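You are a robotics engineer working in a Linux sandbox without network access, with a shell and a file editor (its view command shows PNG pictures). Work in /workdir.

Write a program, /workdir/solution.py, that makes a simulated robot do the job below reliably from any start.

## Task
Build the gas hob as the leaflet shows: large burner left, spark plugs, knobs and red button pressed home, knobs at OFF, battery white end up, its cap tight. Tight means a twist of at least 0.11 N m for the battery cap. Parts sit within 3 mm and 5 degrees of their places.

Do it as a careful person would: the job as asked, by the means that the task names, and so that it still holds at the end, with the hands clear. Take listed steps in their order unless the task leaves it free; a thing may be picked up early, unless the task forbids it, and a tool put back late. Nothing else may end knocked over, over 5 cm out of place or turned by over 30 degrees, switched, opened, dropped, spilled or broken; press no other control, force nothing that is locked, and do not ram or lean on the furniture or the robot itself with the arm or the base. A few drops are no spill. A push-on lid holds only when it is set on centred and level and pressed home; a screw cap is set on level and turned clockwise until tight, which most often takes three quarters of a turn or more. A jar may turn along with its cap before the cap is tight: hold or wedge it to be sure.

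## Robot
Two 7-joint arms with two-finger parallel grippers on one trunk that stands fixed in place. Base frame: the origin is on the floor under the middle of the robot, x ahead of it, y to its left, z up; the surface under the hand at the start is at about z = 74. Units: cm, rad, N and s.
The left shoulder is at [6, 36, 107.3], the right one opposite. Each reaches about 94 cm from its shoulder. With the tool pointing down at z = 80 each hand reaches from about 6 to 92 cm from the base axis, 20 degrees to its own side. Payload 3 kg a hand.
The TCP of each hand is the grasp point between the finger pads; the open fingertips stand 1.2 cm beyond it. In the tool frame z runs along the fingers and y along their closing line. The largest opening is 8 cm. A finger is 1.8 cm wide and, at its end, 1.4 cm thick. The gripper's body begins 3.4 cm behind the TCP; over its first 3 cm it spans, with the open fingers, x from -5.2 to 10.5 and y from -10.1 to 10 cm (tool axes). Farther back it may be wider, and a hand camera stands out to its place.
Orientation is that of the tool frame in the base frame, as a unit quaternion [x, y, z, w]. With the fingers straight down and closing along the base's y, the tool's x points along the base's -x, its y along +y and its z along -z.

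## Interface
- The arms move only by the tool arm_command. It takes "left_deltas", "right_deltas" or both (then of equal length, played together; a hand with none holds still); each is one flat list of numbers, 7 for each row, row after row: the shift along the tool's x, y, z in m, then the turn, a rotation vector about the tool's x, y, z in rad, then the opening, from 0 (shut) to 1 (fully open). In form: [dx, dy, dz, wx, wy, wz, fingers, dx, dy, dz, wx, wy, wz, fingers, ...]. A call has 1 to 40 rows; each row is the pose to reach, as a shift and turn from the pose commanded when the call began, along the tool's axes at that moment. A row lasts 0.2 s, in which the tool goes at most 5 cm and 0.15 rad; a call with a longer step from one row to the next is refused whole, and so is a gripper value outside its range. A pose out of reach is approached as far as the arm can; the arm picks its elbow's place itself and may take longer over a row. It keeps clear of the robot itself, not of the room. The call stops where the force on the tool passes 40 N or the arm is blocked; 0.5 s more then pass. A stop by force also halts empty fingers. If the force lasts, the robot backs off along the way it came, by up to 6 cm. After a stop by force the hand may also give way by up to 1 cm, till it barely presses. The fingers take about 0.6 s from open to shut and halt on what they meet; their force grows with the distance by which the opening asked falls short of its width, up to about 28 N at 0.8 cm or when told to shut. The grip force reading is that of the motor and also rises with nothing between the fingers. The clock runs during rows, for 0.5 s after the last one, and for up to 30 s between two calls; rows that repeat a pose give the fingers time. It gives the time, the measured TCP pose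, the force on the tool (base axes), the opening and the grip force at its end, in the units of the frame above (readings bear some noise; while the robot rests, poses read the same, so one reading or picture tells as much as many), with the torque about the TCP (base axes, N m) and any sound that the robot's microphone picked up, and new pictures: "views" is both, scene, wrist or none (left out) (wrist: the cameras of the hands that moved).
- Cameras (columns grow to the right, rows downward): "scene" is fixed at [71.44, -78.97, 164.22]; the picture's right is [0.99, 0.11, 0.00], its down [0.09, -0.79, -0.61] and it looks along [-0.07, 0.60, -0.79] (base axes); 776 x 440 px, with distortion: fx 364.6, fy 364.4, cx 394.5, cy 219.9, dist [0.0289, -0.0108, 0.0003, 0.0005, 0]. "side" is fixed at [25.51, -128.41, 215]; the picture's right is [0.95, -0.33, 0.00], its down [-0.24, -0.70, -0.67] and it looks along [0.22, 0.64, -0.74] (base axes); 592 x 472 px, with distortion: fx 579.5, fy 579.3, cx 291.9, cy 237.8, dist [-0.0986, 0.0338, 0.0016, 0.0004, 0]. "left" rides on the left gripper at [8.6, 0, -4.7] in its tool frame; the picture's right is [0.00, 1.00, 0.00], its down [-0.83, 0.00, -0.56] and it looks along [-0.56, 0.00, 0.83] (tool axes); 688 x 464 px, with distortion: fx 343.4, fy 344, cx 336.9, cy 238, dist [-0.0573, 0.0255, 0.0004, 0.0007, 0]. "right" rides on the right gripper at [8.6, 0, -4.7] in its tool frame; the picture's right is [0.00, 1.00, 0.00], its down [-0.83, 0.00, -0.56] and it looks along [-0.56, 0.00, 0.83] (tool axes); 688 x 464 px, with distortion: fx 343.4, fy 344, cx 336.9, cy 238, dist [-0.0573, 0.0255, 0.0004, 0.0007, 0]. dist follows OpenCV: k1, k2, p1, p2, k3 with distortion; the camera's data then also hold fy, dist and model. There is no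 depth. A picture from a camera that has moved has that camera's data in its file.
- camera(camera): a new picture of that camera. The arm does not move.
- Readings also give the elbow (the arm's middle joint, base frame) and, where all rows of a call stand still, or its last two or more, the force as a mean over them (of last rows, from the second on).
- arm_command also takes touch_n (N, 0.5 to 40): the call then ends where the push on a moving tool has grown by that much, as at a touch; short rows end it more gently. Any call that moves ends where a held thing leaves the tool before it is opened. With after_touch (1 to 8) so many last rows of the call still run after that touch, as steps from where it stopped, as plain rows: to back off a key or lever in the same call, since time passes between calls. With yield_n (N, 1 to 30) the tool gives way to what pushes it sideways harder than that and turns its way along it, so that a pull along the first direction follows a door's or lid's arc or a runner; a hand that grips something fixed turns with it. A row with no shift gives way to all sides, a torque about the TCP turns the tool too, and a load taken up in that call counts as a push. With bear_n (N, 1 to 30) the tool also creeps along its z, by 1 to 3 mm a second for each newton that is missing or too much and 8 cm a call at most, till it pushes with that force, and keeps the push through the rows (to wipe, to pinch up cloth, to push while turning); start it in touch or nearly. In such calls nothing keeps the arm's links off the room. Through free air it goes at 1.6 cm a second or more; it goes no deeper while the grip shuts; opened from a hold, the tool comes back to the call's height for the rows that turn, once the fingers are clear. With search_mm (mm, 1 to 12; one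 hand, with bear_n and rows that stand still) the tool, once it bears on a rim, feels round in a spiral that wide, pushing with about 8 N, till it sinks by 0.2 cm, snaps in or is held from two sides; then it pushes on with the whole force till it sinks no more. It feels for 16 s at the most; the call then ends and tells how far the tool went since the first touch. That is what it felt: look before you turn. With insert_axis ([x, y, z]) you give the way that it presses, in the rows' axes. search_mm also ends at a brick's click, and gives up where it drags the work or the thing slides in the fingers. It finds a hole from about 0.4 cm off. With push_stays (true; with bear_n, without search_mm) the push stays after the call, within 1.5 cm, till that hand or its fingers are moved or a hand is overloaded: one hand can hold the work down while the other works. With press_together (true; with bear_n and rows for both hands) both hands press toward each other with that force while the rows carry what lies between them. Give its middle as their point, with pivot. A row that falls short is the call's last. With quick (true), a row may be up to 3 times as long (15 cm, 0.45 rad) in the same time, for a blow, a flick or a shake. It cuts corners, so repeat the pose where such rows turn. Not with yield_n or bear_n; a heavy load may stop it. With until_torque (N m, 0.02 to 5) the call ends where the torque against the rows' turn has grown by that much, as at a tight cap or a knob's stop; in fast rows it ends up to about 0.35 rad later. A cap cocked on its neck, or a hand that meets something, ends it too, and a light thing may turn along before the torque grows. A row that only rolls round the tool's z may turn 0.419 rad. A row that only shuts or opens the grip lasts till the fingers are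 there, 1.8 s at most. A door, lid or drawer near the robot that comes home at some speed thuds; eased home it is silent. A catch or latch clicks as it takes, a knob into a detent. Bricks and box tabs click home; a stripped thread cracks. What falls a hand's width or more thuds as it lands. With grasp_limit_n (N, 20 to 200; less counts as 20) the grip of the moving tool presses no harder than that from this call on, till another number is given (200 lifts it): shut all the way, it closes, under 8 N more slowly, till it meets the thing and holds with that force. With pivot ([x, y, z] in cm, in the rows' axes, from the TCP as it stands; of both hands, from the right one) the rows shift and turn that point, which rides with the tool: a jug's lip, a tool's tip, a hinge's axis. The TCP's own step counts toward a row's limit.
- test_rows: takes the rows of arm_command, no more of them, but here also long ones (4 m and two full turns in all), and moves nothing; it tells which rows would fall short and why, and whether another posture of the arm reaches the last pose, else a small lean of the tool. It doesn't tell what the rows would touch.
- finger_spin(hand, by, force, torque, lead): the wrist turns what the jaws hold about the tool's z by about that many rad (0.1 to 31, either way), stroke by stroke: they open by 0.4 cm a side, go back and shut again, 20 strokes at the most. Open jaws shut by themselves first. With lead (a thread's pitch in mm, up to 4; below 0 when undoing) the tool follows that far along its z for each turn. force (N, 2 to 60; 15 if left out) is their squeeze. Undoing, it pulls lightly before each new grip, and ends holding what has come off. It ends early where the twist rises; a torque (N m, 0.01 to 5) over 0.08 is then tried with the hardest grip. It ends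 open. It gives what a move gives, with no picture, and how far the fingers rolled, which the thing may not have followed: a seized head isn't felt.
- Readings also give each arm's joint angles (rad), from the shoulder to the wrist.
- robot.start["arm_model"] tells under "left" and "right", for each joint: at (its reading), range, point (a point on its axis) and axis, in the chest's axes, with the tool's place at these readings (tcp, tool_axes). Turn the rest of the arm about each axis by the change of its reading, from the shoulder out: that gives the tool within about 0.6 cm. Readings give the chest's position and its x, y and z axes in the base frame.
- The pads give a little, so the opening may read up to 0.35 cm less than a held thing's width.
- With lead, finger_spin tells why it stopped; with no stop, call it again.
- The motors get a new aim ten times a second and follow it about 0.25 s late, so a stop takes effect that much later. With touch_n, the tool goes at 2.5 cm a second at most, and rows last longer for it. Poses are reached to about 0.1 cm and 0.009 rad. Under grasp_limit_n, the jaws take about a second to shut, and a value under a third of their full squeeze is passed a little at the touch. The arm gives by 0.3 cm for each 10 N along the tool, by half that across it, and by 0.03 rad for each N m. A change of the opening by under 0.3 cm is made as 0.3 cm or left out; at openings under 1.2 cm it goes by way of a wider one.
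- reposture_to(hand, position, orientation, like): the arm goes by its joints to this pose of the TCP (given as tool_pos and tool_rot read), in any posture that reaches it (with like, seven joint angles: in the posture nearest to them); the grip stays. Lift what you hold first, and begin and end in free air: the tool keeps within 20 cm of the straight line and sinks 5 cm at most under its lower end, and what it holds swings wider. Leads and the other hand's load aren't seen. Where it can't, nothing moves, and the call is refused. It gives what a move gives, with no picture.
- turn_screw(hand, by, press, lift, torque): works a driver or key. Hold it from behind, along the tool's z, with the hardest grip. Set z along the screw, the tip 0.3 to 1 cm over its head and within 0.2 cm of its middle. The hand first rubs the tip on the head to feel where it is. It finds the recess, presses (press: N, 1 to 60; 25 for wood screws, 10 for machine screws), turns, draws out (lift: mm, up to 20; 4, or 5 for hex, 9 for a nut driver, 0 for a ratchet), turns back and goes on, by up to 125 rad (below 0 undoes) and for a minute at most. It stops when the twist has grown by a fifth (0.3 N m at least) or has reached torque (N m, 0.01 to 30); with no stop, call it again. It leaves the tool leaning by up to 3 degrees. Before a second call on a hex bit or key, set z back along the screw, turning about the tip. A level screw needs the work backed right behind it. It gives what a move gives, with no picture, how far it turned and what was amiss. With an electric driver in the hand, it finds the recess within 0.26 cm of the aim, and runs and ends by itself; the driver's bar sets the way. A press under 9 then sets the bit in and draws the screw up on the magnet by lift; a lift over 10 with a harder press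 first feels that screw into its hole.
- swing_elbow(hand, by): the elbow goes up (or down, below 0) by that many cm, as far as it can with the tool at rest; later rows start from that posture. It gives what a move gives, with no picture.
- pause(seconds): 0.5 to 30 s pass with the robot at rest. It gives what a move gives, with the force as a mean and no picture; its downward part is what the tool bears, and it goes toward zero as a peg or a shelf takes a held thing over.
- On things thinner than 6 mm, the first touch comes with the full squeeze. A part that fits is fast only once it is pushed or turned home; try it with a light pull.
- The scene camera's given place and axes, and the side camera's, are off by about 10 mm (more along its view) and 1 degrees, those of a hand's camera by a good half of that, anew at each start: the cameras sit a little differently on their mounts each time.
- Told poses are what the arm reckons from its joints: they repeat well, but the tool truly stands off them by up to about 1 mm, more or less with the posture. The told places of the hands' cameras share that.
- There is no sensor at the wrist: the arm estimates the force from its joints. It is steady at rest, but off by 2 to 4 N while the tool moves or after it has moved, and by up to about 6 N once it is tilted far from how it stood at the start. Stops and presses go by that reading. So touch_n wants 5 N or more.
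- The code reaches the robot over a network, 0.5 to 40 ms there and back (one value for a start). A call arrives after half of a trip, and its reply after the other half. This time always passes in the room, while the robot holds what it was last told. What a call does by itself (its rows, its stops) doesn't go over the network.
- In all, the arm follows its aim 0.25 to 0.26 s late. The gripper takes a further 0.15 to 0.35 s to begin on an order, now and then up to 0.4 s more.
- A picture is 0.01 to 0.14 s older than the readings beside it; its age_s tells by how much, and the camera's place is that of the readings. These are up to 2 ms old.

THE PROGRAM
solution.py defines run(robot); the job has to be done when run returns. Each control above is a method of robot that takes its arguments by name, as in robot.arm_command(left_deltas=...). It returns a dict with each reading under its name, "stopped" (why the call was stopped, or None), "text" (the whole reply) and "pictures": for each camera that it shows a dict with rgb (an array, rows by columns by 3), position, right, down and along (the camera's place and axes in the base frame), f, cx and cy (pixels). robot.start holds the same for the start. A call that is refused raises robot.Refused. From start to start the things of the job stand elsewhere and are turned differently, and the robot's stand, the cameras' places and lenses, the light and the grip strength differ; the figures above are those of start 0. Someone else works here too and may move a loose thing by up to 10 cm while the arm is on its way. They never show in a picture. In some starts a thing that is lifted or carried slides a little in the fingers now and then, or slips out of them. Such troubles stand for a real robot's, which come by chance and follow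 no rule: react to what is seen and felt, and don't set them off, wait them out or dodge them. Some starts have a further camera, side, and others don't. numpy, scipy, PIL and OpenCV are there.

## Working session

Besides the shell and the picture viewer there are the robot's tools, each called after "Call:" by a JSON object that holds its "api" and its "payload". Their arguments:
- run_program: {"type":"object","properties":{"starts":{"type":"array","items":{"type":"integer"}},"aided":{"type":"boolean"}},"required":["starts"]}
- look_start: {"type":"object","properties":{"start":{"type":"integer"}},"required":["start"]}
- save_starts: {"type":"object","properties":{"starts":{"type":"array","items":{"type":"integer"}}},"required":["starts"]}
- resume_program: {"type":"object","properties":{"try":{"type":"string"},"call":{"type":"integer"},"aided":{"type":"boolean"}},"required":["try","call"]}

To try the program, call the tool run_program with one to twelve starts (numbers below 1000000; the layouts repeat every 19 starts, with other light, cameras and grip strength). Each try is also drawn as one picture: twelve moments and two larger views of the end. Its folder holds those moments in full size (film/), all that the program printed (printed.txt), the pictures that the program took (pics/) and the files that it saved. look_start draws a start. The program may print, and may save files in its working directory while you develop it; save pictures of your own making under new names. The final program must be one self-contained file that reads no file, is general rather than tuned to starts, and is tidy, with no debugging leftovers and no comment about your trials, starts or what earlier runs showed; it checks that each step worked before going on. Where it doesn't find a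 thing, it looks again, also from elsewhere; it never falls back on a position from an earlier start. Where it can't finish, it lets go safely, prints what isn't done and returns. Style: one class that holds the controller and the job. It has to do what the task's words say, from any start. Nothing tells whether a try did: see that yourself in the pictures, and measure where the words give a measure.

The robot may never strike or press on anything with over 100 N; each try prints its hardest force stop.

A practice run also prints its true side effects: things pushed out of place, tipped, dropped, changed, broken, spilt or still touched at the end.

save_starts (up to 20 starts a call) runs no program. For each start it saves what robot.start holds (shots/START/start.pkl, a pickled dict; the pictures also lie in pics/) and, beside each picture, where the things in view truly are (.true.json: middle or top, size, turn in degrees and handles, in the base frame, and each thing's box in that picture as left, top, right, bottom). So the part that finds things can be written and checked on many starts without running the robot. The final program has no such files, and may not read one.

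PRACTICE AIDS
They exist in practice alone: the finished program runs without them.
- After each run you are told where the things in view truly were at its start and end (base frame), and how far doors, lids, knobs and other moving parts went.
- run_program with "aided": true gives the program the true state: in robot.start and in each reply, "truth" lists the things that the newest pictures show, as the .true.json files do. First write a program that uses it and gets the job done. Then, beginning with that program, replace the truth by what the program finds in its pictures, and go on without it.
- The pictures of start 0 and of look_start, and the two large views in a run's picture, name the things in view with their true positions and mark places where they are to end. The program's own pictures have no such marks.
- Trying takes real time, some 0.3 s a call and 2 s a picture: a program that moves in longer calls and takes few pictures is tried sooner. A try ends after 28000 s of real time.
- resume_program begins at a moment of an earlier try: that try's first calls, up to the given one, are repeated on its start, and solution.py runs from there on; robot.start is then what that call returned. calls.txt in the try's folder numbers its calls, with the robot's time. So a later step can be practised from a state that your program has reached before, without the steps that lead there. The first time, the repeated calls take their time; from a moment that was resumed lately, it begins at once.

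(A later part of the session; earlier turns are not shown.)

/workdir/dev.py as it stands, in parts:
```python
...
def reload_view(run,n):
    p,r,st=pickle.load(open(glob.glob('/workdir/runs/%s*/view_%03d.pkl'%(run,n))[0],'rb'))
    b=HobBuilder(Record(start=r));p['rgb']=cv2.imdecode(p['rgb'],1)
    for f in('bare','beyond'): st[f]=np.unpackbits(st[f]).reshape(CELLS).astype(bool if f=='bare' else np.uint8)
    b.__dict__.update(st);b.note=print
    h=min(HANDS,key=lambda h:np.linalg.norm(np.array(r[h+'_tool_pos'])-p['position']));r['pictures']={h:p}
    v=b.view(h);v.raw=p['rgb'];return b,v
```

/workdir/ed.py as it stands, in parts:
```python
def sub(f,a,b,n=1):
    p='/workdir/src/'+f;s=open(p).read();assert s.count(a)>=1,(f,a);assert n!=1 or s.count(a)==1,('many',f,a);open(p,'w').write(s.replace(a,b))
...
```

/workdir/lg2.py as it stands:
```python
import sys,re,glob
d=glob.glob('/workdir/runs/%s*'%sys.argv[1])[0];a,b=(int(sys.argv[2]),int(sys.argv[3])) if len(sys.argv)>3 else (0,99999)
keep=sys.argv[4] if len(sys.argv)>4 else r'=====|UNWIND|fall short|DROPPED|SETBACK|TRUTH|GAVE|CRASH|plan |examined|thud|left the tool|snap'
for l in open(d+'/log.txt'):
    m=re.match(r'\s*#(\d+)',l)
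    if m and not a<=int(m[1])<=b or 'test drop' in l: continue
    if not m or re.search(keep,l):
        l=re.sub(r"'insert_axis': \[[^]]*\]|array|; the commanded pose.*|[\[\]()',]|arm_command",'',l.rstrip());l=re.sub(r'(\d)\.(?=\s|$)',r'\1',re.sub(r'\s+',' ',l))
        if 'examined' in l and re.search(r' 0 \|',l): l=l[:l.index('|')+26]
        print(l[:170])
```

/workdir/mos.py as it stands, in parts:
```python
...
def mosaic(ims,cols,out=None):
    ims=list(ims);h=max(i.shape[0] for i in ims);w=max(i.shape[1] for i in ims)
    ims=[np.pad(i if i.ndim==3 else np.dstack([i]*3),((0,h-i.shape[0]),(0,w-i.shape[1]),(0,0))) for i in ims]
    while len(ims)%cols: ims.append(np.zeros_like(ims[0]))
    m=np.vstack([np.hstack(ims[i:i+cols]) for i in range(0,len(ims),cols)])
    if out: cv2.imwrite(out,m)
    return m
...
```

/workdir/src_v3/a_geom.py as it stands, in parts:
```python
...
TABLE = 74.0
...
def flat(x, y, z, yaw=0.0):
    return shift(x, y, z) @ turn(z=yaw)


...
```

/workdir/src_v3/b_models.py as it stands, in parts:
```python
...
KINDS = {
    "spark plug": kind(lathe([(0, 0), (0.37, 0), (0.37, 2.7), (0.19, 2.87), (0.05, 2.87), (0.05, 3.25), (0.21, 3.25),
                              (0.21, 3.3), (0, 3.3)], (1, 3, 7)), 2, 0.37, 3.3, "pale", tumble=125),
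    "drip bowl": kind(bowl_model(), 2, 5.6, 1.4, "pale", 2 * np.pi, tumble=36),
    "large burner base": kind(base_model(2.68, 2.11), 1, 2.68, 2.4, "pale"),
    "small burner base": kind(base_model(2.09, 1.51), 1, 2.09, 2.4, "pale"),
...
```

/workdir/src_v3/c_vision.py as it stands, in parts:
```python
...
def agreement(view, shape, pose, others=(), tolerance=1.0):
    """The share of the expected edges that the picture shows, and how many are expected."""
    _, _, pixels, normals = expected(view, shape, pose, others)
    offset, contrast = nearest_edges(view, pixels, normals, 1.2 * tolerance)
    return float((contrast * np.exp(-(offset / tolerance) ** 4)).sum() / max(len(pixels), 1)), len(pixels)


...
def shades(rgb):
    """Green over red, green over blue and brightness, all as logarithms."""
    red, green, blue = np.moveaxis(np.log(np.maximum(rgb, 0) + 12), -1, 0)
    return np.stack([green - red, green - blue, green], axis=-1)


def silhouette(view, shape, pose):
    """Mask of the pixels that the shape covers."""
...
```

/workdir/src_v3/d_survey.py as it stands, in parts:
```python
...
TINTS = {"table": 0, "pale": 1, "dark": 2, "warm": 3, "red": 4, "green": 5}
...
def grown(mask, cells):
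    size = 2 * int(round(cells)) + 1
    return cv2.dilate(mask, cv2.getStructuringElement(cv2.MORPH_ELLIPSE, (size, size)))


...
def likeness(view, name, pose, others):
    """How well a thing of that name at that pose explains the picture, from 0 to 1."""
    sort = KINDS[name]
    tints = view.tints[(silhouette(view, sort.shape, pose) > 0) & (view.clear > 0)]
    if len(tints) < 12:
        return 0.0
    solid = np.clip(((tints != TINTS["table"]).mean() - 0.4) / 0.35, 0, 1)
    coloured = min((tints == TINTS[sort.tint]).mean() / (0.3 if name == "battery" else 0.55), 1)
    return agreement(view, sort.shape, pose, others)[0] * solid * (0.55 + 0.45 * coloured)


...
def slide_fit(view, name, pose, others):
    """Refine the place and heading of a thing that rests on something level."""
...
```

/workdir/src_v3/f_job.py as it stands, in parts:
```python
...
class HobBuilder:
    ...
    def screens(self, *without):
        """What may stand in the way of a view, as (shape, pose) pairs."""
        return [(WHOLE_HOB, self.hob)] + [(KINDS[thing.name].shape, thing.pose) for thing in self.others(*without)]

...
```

```bash
cd /workdir && ls runs/041_start63*/ | head -80 | tr '\n' ' '; cat t_v.py dev.py t_ex.py; python3 lg2.py 041_start63 0 400 'examined|attempt|sighted' | head -60
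```

```text
calls.txt ckpt_040.pkl ckpt_059.pkl ckpt_078.pkl ckpt_092.pkl ckpt_108.pkl ckpt_116.pkl ckpt_149.pkl ckpt_214.pkl ckpt_279.pkl ckpt_346.pkl ckpt_380.pkl ckpt_394.pkl ckpt_411.pkl ckpt_427.pkl ckpt_445.pkl ckpt_453.pkl ckpt_478.pkl ckpt_490.pkl ckpt_511.pkl ckpt_529.pkl ckpt_542.pkl ckpt_561.pkl ckpt_586.pkl ckpt_603.pkl ckpt_687.pkl ckpt_707.pkl film film.png log.txt pics printed.txt show_042_1.png show_042_2.png show_049_3.png show_059_4.png show_063_5.png show_063_6.png show_070_7.png show_078_8.png show_082_9.png show_088_10.png show_092_11.png show_097_12.png show_104_13.png show_108_14.png show_110_15.png show_130_16.png show_130_17.png show_132_18.png show_141_19.png show_149_20.png show_361_21.png show_361_22.png show_367_23.png show_367_24.png show_369_25.png show_376_26.png show_380_27.png show_382_28.png show_389_29.png show_394_30.png show_398_31.png show_405_32.png show_411_33.png show_413_34.png show_423_35.png show_427_36.png show_432_37.png show_439_38.png show_445_39.png show_447_40.png show_462_41.png show_462_42.png show_464_43.png show_472_44.png show_478_45.png show_482_46.png show_499_47.png show_499_48.png from dev import *
ims=[]
for n in sys.argv[2:]:
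    b,v=reload_view(sys.argv[1],int(n));ims.append(cv2.resize(gam(v.raw,.7),None,fx=.8,fy=.8))
cv2.imwrite('v/a.png',mosaic(ims,2))
import pickle,glob,json,sys,os
for _f in sorted(glob.glob('/workdir/src/*.py')): exec(open(_f).read())
from mos import mosaic,gam
exec(open('/workdir/devold.py').read())
def reload_view(run,n):
    p,r,st=pickle.load(open(glob.glob('/workdir/runs/%s*/view_%03d.pkl'%(run,n))[0],'rb'))
    b=HobBuilder(Record(start=r));p['rgb']=cv2.imdecode(p['rgb'],1)
    for f in('bare','beyond'): st[f]=np.unpackbits(st[f]).reshape(CELLS).astype(bool if f=='bare' else np.uint8)
    b.__dict__.update(st);b.note=print
    h=min(HANDS,key=lambda h:np.linalg.norm(np.array(r[h+'_tool_pos'])-p['position']));r['pictures']={h:p}
    v=b.view(h);v.raw=p['rgb'];return b,v
from dev import *
import time
exec(open('devhook.py').read().split('class Dev')[0].split('class Counting')[0]);exec('def overlay'+open('devhook.py').read().split('class Dev')[0].split('def overlay')[1])
CASES={'knob':('028_start29',520,521,'knob',(56.8,-15.4),2.72),'base':('028_start29',181,182,'small burner base',(64.4,35.7),2.31),
 'button':('028_start30',584,585,'red button',(47.4,20),2),'fbase':('028_start29',205,206,'small burner base',(76.4,-21.6),8),
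 'fknob':('028_start29',545,546,'knob',(76.4,-21.6),8),'knob7':('028_start29',522,523,'knob',(58.3,-7.7),7),
 'plug':('028_start29',33,34,'spark plug',(50.3,-3.8),2.45),'plug2':('028_start30',31,32,'spark plug',(70,7.4),7),
 'bat':('028_start29',690,691,'battery',(53.2,-18.8),3),'bat2':('027_start28',274,275,'battery',(43.6,6.4),2.9),'bat3':('027_start28',279,280,'battery',(45.7,6.5),2.1),
 'bowl':('028_start29',117,118,'drip bowl',(58.5,-10.5),12),'bezel':('028_start29',479,480,'bezel',(55.5,-12.4),3),
 'bcap':('028_start29',786,787,'battery cap',(54,-41),2.5),'bcap2':('028_start29',900,901,'battery cap',(71,-40),2.5),'button2':('028_start30',629,630,'red button',(62.3,-.7),7),
 'batblk':('034_start36',397,398,'battery',(50.1,1.6),7),'knobblk':('034_start37',690,691,'knob',(44.5,-15.5),2.37),
 'btn1':('036_start56',380,381,'red button',(52.5,-10.3),7),'btn2':('036_start56',382,383,'red button',(52,-9.7),1.5),'batp':('033_start30',545,546,'battery',(51.4,2.7),7),
 'sup':('027_start28',188,189,'pan support',(68.1,-28.7),5.8)}
I=[]
for k in sys.argv[1:] or CASES:
    run,n1,n2,name,c,r=CASES[k];b,v2=reload_view(run,n2);v1=reload_view(run,n1)[1]
    b.look_at=lambda *a,**k:v1;b.look_again=lambda *a,**k:v2;got=[]
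    cr=b.credit
    def credit(views,name,pose,*a):
        n=len(b.scores);x=cr(views,name,pose,*a)
        if n==0: got.clear()
        if len(b.scores)>n: got.append((b.scores[-1][1],pose))
        return x
    b.credit=credit;b.note=lambda *w:print(k,re.sub(r"array|[\[\]()',]|np.float64","",' '.join(map(str,w[4:]))),end=' ');t=time.time()
    ok=b.examine(name,np.r_[c,TABLE+.7],r);print(ok,'%.0fs'%(time.time()-t))
    if got:
        pose=b.things[-1].pose if ok else best_of(got)[1];oth=b.screens(b.things[-1]) if ok else b.screens()
        if len(sys.argv)>1 and len(sys.argv)<6: print('   agree',[np.round(agreement(v,KINDS[name].shape,pose,oth),2) for v in(v1,v2)],'like',[round(likeness(v,name,pose,oth),2) for v in(v1,v2)],[np.bincount(v.tints[silhouette(v,KINDS[name].shape,pose)>0],minlength=6) for v in(v1,v2)])
        for v in(v1,v2):
            im=overlay(v,KINDS[name].shape,pose,oth,200,14);cv2.putText(im,k,(2,14),0,.5,(255,255,0));I.append(im)
if I: mosaic(I,min(6,len(I)),'v/a.png')
#126 sighted large burner base 1.02 48.1 -46.4 74 
#130 examined large burner base 48 -46.3 74.8 2.64 226.45 |0.87 226 48.1 -46.4 75.2 1 208 10 437 |0.36 -335 48.3 -46.6 76.1 145 -18 523 362
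#154 sighted small burner base 0.66 83.3 34 74 
#158 examined small burner base 59.6 4.6 74.8 20.83 -110.25 |0.39 -110 41.3 -17.7 76 73 -20 51 114 |0.42 -114 76 1 83.6 125 -9 154 138
#162 examined small burner base 83.9 34.9 74.8 2.71 -154.84 |0.21 -155 83.4 34 75.2 1 188 6 410 |0.00 -321 86 32.6 75.9 65 -28 57 194
#168 examined small burner base 97.2 30.6 74.8 2.05 -inf
#174 sighted small burner base 0.68 83.3 34 74 
#186 examined small burner base 77.3 -6.8 81.9 8 -48.56 |0.55 -49 89.2 -3.2 77.8 126 12 105 130 |0.46 -99 88.4 -5.2 77.7 49 2 101 168
#192 examined small burner base 76.9 5.2 81 8 -76.45 |0.48 -76 87.8 4 77.6 122 0 79 138 |0.46 -80 88.1 6.5 77.7 131 -3 42 138
#196 examined small burner base 76.6 17.2 82.4 8 -52.39 |0.56 -52 88 13.4 77.8 57 10 100 149 |0.53 -54 87.5 24.8 78.6 49 11 76 143
#206 examined small burner base 83 32.9 74.8 2 -148.49 |0.19 -148 83.3 34 75.2 0 129 5 305 |0.02 -218 84.1 33.4 76.3 109 -5 122 138
#206 sighted small burner base 0.61 83.3 34 74 
#221 sighted small burner base 0.67 83.3 34 74 
#225 examined small burner base 59.6 4.6 74.8 20.89 -78.41 |0.44 -78 41.4 -17.1 76.2 106 -7 21 116 |0.44 -92 41.5 -11 76.4 107 -9 28 121
#229 examined small burner base 84.1 35 74.8 2.47 -1.52 |0.42 -2 83.3 34 75.2 1 154 7 354 |0.47 -140 83.6 33.7 76 127 19 288 256
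#237 sighted small burner base 0.64 83.3 34 74 
#241 examined small burner base 83.8 33.5 74.8 2.15 -130.53 |0.23 -131 83.3 34 75.2 0 147 6 337 |0.16 -286 83.4 34 75.7 180 56 247 277
#254 examined small burner base 77.3 -6.8 81.9 8 -143.09 |0.38 -143 89.5 -8 77.3 131 -8 170 163 |0.28 -159 87.9 -5.2 78 59 0 96 166
#261 examined small burner base 76.9 5.2 81 8 -73.91 |0.47 -74 88.8 7.1 76.9 130 0 40 135 |0.47 -138 77.2 -2.3 84 113 -15 278 183
#265 examined small burner base 76.6 17.2 82.4 8 -43.41 |0.56 -43 88.1 24.8 77.9 124 10 58 142 |0.50 -63 88.4 18.4 77.9 50 9 89 139
#271 sighted small burner base 0.64 83.3 34 74 
#286 sighted small burner base 0.74 83.3 34 74 
#290 examined small burner base 59.5 4.7 74.8 20.83 -106.53 |0.35 -107 41.3 -2.2 76 106 -5 3 133 |0.34 -142 77.1 1.6 82.2 68 -17 112 144
#294 examined small burner base 83.7 34.5 74.8 3.01 -135.34 |0.23 -135 83.3 34 75.2 1 191 5 410 |0.00 -239 85.6 31.9 76.6 50 -31 0 123
#296 sighted battery 0.91 56 10.3 74 
#300 examined small burner base 96.9 30.6 74.8 2 -inf
#310 examined small burner base 84.9 32.2 74.8 2 -152.5 |0.21 -152 83.3 34 75.2 0 149 3 353 |0.08 -259 84 33.6 76.1 126 -5 266 173
#310 sighted small burner base 0.74 83.3 34 74 
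#322 examined small burner base 77.3 -6.8 81.9 8 -129.57 |0.35 -130 87.7 -5.1 77.8 131 5 88 169 |0.12 -238 88.1 -6.2 76.4 45 -14 54 180
#328 examined small burner base 76.9 5.2 81 8 -202.64 |0.06 -203 87.5 7.1 76.3 50 2 99 145 |0.32 -270 72.8 1.3 82.7 87 -46 75 274
#332 examined small burner base 76.6 17.2 82.4 8 -33.54 |0.59 -34 87.8 24.5 77.8 132 9 43 139 |0.54 -57 87.4 23.9 78.9 123 4 52 151
#338 sighted small burner base 0.64 83.3 34 74 
#353 sighted small burner base 0.63 83.3 34 74 
#357 examined small burner base 59.6 4.5 74.8 20.83 -118.05 |0.51 -118 75.4 17 83.9 130 -10 290 168 |0.35 -119 41.5 -2.1 76.5 106 -6 6 133
#361 examined small burner base 84.1 35.1 74.8 2.36 19.65 |0.44 20 83.3 34 75.2 1 157 0 352 |0.45 -142 83.8 33.6 75.9 149 33 306 269
#363 sighted battery 0.92 56 10.4 74 
#367 examined battery 56.7 10.4 74.8 2.11 92.49 |0.84 92 56.1 10.4 76.5 1 93 29 202 |0.10 -155 62.5 4.8 78.9 0 -29 0 101
```

```bash
cd /workdir && ls runs/041_start63*/ | grep view_ | tr '\n' ' '
```

```text
view_002.pkl view_004.pkl view_006.pkl view_008.pkl view_010.pkl view_012.pkl view_014.pkl view_016.pkl view_018.pkl view_020.pkl view_024.pkl view_026.pkl view_028.pkl view_030.pkl view_032.pkl view_034.pkl view_036.pkl view_038.pkl view_040.pkl view_042.pkl view_049.pkl view_059.pkl view_063.pkl view_070.pkl view_078.pkl view_082.pkl view_088.pkl view_092.pkl view_097.pkl view_104.pkl view_108.pkl view_110.pkl view_122.pkl view_126.pkl view_128.pkl view_130.pkl view_132.pkl view_141.pkl view_149.pkl view_154.pkl view_156.pkl view_158.pkl view_160.pkl view_162.pkl view_164.pkl view_166.pkl view_168.pkl view_170.pkl view_172.pkl view_174.pkl view_178.pkl view_180.pkl view_182.pkl view_184.pkl view_186.pkl view_190.pkl view_192.pkl view_194.pkl view_196.pkl view_198.pkl view_200.pkl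 view_202.pkl view_204.pkl view_206.pkl view_210.pkl view_212.pkl view_214.pkl view_217.pkl view_221.pkl view_223.pkl view_225.pkl view_227.pkl view_229.pkl view_231.pkl view_233.pkl view_235.pkl view_237.pkl view_239.pkl view_241.pkl view_246.pkl view_248.pkl view_250.pkl view_252.pkl view_254.pkl view_259.pkl view_261.pkl view_263.pkl view_265.pkl view_267.pkl view_269.pkl view_271.pkl view_275.pkl view_277.pkl view_279.pkl view_282.pkl view_286.pkl view_288.pkl view_290.pkl view_292.pkl view_294.pkl view_296.pkl view_298.pkl view_300.pkl view_302.pkl view_304.pkl view_306.pkl view_308.pkl view_310.pkl view_314.pkl view_316.pkl view_318.pkl view_320.pkl view_322.pkl view_326.pkl view_328.pkl view_330.pkl view_332.pkl view_334.pkl view_336.pkl view_338.pkl view_342.pkl view_344.pkl view_346.pkl view_349.pkl view_353.pkl view_355.pkl view_357.pkl view_359.pkl view_361.pkl view_363.pkl view_365.pkl view_367.pkl view_369.pkl view_376.pkl view_380.pkl view_382.pkl view_389.pkl view_394.pkl view_398.pkl view_405.pkl view_411.pkl view_413.pkl view_423.pkl view_427.pkl view_432.pkl view_439.pkl view_445.pkl view_447.pkl view_456.pkl view_458.pkl view_460.pkl view_462.pkl view_464.pkl view_472.pkl view_478.pkl view_482.pkl view_493.pkl view_495.pkl view_497.pkl view_499.pkl view_501.pkl view_507.pkl view_511.pkl view_513.pkl view_521.pkl view_529.pkl view_531.pkl view_537.pkl view_542.pkl view_547.pkl view_553.pkl view_561.pkl view_566.pkl view_576.pkl view_586.pkl view_591.pkl view_599.pkl view_603.pkl view_607.pkl view_615.pkl view_623.pkl view_687.pkl view_692.pkl view_700.pkl view_707.pkl 
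```

```bash
cd /workdir && python3 t_v.py 041_start63 160 162 204 206
```

```text
(no output)
```

View /workdir/v/a.png

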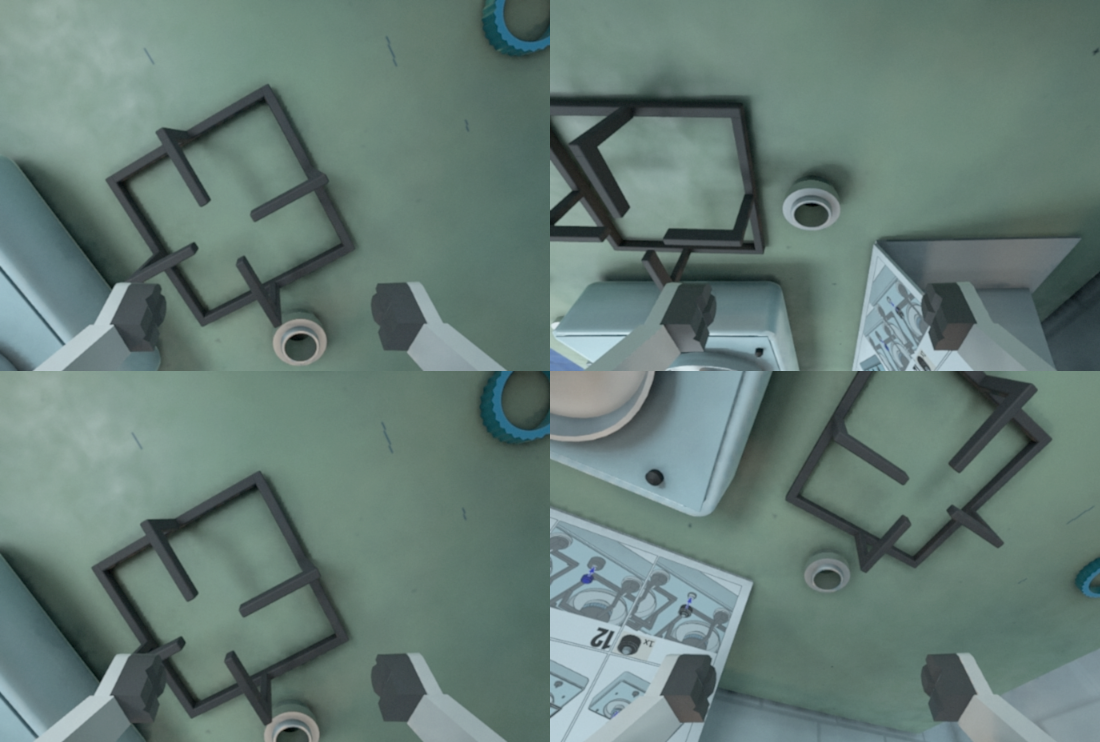

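```bash
cd /workdir && cat > t_tint.py <<'E'
from dev import *
I=[]
for n in (160,162,204,206,227,229,154):
    b,v=reload_view('041_start63',n)
    name='small burner base';pose=flat(83.3,34,TABLE);oth=b.screens()
    pose=slide_fit(v,name,pose,oth)
    s=silhouette(v,KINDS[name].shape,pose)>0
    print(n,np.round(agreement(v,KINDS[name].shape,pose,oth),2),round(likeness(v,name,pose,oth),2),np.bincount(v.tints[s&(v.clear>0)],minlength=6))
    sh=shades(v.rgb);ring=(grown(s.astype(np.uint8),12)>0)&~(grown(s.astype(np.uint8),4)>0)
    print('   part',np.median(sh[s],0).round(2),'around',np.median(sh[ring],0).round(2),'table',b.shades[v.hand].round(2))
    pal=np.array([[0,90,0],[200,200,200],[30,30,30],[200,150,0],[255,0,0],[0,255,0]],np.uint8)
    I.append(cv2.resize(pal[v.tints],None,fx=.5,fy=.5))
mosaic(I,4,'v/a.png')
E
python3 t_tint.py; grep -n "def shades" -A8 src/c_vision.py; grep -n "def agreement" -A14 src/c_vision.py
```

```text
160 [  0.83 234.  ] 0.0 [2670  813  116    0    0    0]
   part [0.06 0.09 4.56] around [0.11 0.23 4.5 ] table [0.12 0.26 4.73]
162 [  0.86 243.  ] 0.42 [1616 2015  182    0    0    0]
   part [0.01 0.2  4.37] around [0.1  0.25 4.66] table [0.12 0.26 4.73]
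204 [  0.84 157.  ] 0.0 [1629  928  137    0    0    0]
   part [0.06 0.13 4.45] around [0.11 0.21 4.33] table [0.12 0.26 4.73]
206 [  0.8 244. ] 0.37 [1055 1339   19    0    0    0]
   part [0.03 0.18 4.51] around [0.11 0.26 4.56] table [0.12 0.26 4.73]
227 [  0.85 186.  ] 0.0 [1766 1012   52    0    0    0]
   part [0.06 0.14 4.52] around [0.11 0.23 4.44] table [0.12 0.26 4.73]
229 [  0.83 205.  ] 0.83 [ 586 3015   92    0    0    0]
   part [-0.05  0.18  4.67] around [0.1  0.26 4.52] table [0.12 0.26 4.73]
154 [  0.73 244.  ] 0.57 [504 797 291   0   0   0]
   part [0.02 0.19 4.45] around [0.11 0.27 4.58] table [0.12 0.26 4.73]
226:def shades(rgb):
227-    """Green over red, green over blue and brightness, all as logarithms."""
228-    red, green, blue = np.moveaxis(np.log(np.maximum(rgb, 0) + 12), -1, 0)
229-    return np.stack([green - red, green - blue, green], axis=-1)
230-
231-
232-def silhouette(view, shape, pose):
233-    """Mask of the pixels that the shape covers."""
234-    mask = np.zeros(view.rgb.shape[:2], np.uint8)
121:def agreement(view, shape, pose, others=(), tolerance=1.0):
122-    """The share of the expected edges that the picture shows, and how many are expected."""
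123-    _, _, pixels, normals = expected(view, shape, pose, others)
124-    offset, contrast = nearest_edges(view, pixels, normals, 1.2 * tolerance)
125-    return float((contrast * np.exp(-(offset / tolerance) ** 4)).sum() / max(len(pixels), 1)), len(pixels)
126-
127-
128-def clear_pixels(view):
129-    """Mask of the pixels that the fingers leave free."""
130-    mask = np.ones(view.rgb.shape[:2], np.float32)
131-    for shape, pose in view.screens:
132-        for into, corner in shape.boxes:
133-            points = moved(pose @ inverse(into), [corner[i, (0, 1, 2)] for i in np.ndindex(2, 2, 2)])
134-            cv2.fillConvexPoly(mask, cv2.convexHull(project(view, points).astype(np.int32)), 0)
135-    return cv2.erode(mask, np.ones((9, 9)), borderValue=0)
```

```bash
cd /workdir && python3 - <<'E'
from ed import *
sub('d_survey.py','''    solid = np.clip(((tints != TINTS["table"]).mean() - 0.4) / 0.35, 0, 1)
    coloured = min((tints == TINTS[sort.tint]).mean() / (0.3 if name == "battery" else 0.55), 1)
    return agreement(view, sort.shape, pose, others)[0] * solid * (0.55 + 0.45 * coloured)
''','''    edges, count = agreement(view, sort.shape, pose, others)
    mirroring = (edges - 0.62) / 0.15 if sort.tint == "pale" and count > 100 else 0
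    solid = np.clip(max(((tints != TINTS["table"]).mean() - 0.4) / 0.35, mirroring), 0, 1)
    coloured = min((tints == TINTS[sort.tint]).mean() / (0.3 if name == "battery" else 0.55), 1)
    return edges * solid * (0.55 + 0.45 * coloured)
''')
sub('d_survey.py','''    """How well a thing of that name at that pose explains the picture, from 0 to 1."""
''','''    """How well a thing of that name at that pose explains the picture, from 0 to 1.

    Bare metal may mirror the table's colour, so there many well matched edges make up for the tint.
    """
''')
s=open('t_ex.py').read()
s=s.replace(""" 'sup':(""",""" 'b63a':('041_start63',160,162,'small burner base',(83.9,34.9),2.71),'b63b':('041_start63',204,206,'small burner base',(83,32.9),2),'b63c':('041_start63',227,229,'small burner base',(84.1,35),2.47),
 'b63n':('041_start63',184,186,'small burner base',(77.3,-6.8),8),'b63m':('041_start63',194,196,'small burner base',(76.6,17.2),8),
 'sup':(""")
open('t_ex.py','w').write(s)
E
grep -n "tint" src/b_models.py | head; sed -n '/^KINDS/,/^}/p' src/b_models.py; timeout 560 python3 t_ex.py b63a b63b b63c b63n b63m base fbase plug plug2 bezel 2>&1 | tail -20
```

```text
94:def kind(shape, count, radius, height, tint, period=0.0, tumble=180):
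96:    return Record(shape=shape, count=count, radius=radius, height=height, tint=tint, period=period, tumble=tumble * DEG,
KINDS = {
    "spark plug": kind(lathe([(0, 0), (0.37, 0), (0.37, 2.7), (0.19, 2.87), (0.05, 2.87), (0.05, 3.25), (0.21, 3.25),
                              (0.21, 3.3), (0, 3.3)], (1, 3, 7)), 2, 0.37, 3.3, "pale", tumble=125),
    "drip bowl": kind(bowl_model(), 2, 5.6, 1.4, "pale", 2 * np.pi, tumble=36),
    "large burner base": kind(base_model(2.68, 2.11), 1, 2.68, 2.4, "pale"),
    "small burner base": kind(base_model(2.09, 1.51), 1, 2.09, 2.4, "pale"),
    "large flame ring": kind(ring_model(2.19, 2.76, 1.09, 0.06), 1, 2.76, 1.09, "warm", tumble=90),
    "small flame ring": kind(ring_model(1.59, 2.17, 1.08, 0.06), 1, 2.17, 1.08, "warm", tumble=90),
    "large burner cap": kind(cap_model(2.11, 2.89), 1, 2.89, 1.15, "dark"),
    "small burner cap": kind(cap_model(1.49, 2.29), 1, 2.29, 1.15, "dark"),
    "pan support": kind(support_model(), 2, 9.9, 5.33, "dark", np.pi / 2, tumble=36),
    "bezel": kind(ring_model(1.355, 2.045, 0.85, 0.1), 2, 2.04, 0.85, "pale", tumble=90),
    "knob": kind(knob_model(), 2, 1.73, 2.38, "dark", 2 * np.pi),
    "battery": kind(lathe([(0, 0), (0.72, 0), (0.72, 3.64), (0.72, 4.81), (0.235, 4.81), (0.235, 5), (0, 5)],
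                          (1, 2, 3, 5)), 1, 0.72, 5.0, "green"),
    "battery cap": kind(lathe([(1.05, 0), (1.48, 0), (1.48, 1.6), (1.1, 1.8), (0.6, 1.8), (0.6, 2.3), (0.5, 2.38),
                               (0, 2.38), (0, 1.2), (1.05, 1.2)], (0, 1, 2, 4, 6)), 1, 1.48, 2.38, "dark"),
    "red button": kind(lathe([(0.59, 0), (1.04, 0), (1.04, 0.95), (0.79, 1.21), (0, 1.21), (0, 0.8), (0.59, 0.8)],
                             (0, 1, 2, 3)), 1, 1.04, 1.2, "red"),
    "block": kind(block_model(), 1, 5.46, 1.55, "warm", np.pi, tumble=0),
}
b63a 200.68016366269418 |0.73 201 83.4 34.  75.2 1 187 7 410 |0.05 -315 83.9 34.2 76.3 55 -19 483 191 True 23s
b63b 136.52919990102498 |0.75 137 83.3 34.  75.2 0 131 7 303 |0.29 -189 83.3 34.  75.7 179 57 215 249 True 22s
b63c 163.28734738988857 |0.76 163 83.3 34.  75.2 1 154 8 353 |0.47 -141 83.6 33.7 76.  127 19 292 255 True 21s
b63n -100.80277582202923 |0.46 -101 88.4 -5.2 77.8 49 1 102 168 |0.24 -186 88.4 -6.  76.5 47 -9 32 178 False 32s
b63m -54.6660933052214 |0.55 -55 87.9 17.8 77.8 57 9 105 144 |0.51 -59 87.6  9.5 77.7 122 11 37 155 False 32s
base 109.59872612763647 |0.82 110 64.4 35.5 75.7 155 130 162 340 |0.47 -163 64.9 35.7 75.2 164 22 178 353 True 24s
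fbase -41.870593276386124 |0.67 -42  76.8 -19.   83.4 115 5 167 176 |0.62 -67  75.9 -15.6  83.9 114 -3 192 184 False 30s
plug 31.629611631113175 |0.78 32 50.4 -3.8 74.4 87 36 0 95 |0.46 -17 51.  -1.1 75.8 72 1 0 22 True 22s
plug2 3.7421160699292173 |0.82 4 63.4  6.6 81.8 2 15 0 41 |0.75 -1 64.2  7.6 80.6 110 11 4 37 plug2 4.7766787992641255 |0.82 5 63.4  6.6 81.8 2 16 0 42 |0.74 -2 64.3  7.6 80.6 111 10 4 37 True 42s
bezel 148.01008649345346 |0.92 148  55.4 -12.4  75.3 27 139 15 278 |0.50 -92  55.4 -12.4  75.4 1 18 121 239 True 25s
```

```bash
cd /workdir && timeout 560 python3 t_ex.py plug2 2>&1 | tail; python3 t_v.py 028_start30 31 32; cp v/a.png v/b.png; python3 lg2.py 028_start30 20 45 | head -30
```

```text
plug2 3.7421160699292173 |0.82 4 63.4  6.6 81.8 2 15 0 41 |0.75 -1 64.2  7.6 80.6 110 11 4 37 plug2 4.7766787992641255 |0.82 5 63.4  6.6 81.8 2 16 0 42 |0.74 -2 64.3  7.6 80.6 111 10 4 37 True 42s
   agree [array([ 0.84, 78.  ]), array([ 0.75, 89.  ])] like [np.float64(0.84), np.float64(0.75)] [array([  0, 160,   0,   0,   0,   0]), array([  0, 180,   0,   0,   0,   0])]
#21 ===== 0 spark plug wall 98
#21 plan spark plug left 0.63 50 5 78 -31 -0 0 76 8 84 -14 -0 0
#28 DROPPED spark plug 70 7.4 85.5
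#32 examined spark plug 59.2 -1.2 74.8 20.64 19.22 |0.79 19 64.9 8.1 79 18 |0.61 18 59.7 16.7 78.1 26
#32 TRUTH 63.4 6.6 81.9 -84.0 0
#32 plan spark plug left 0.65 50 -2 78 -46 -0 0 76 8 84 -14 -0 0
```

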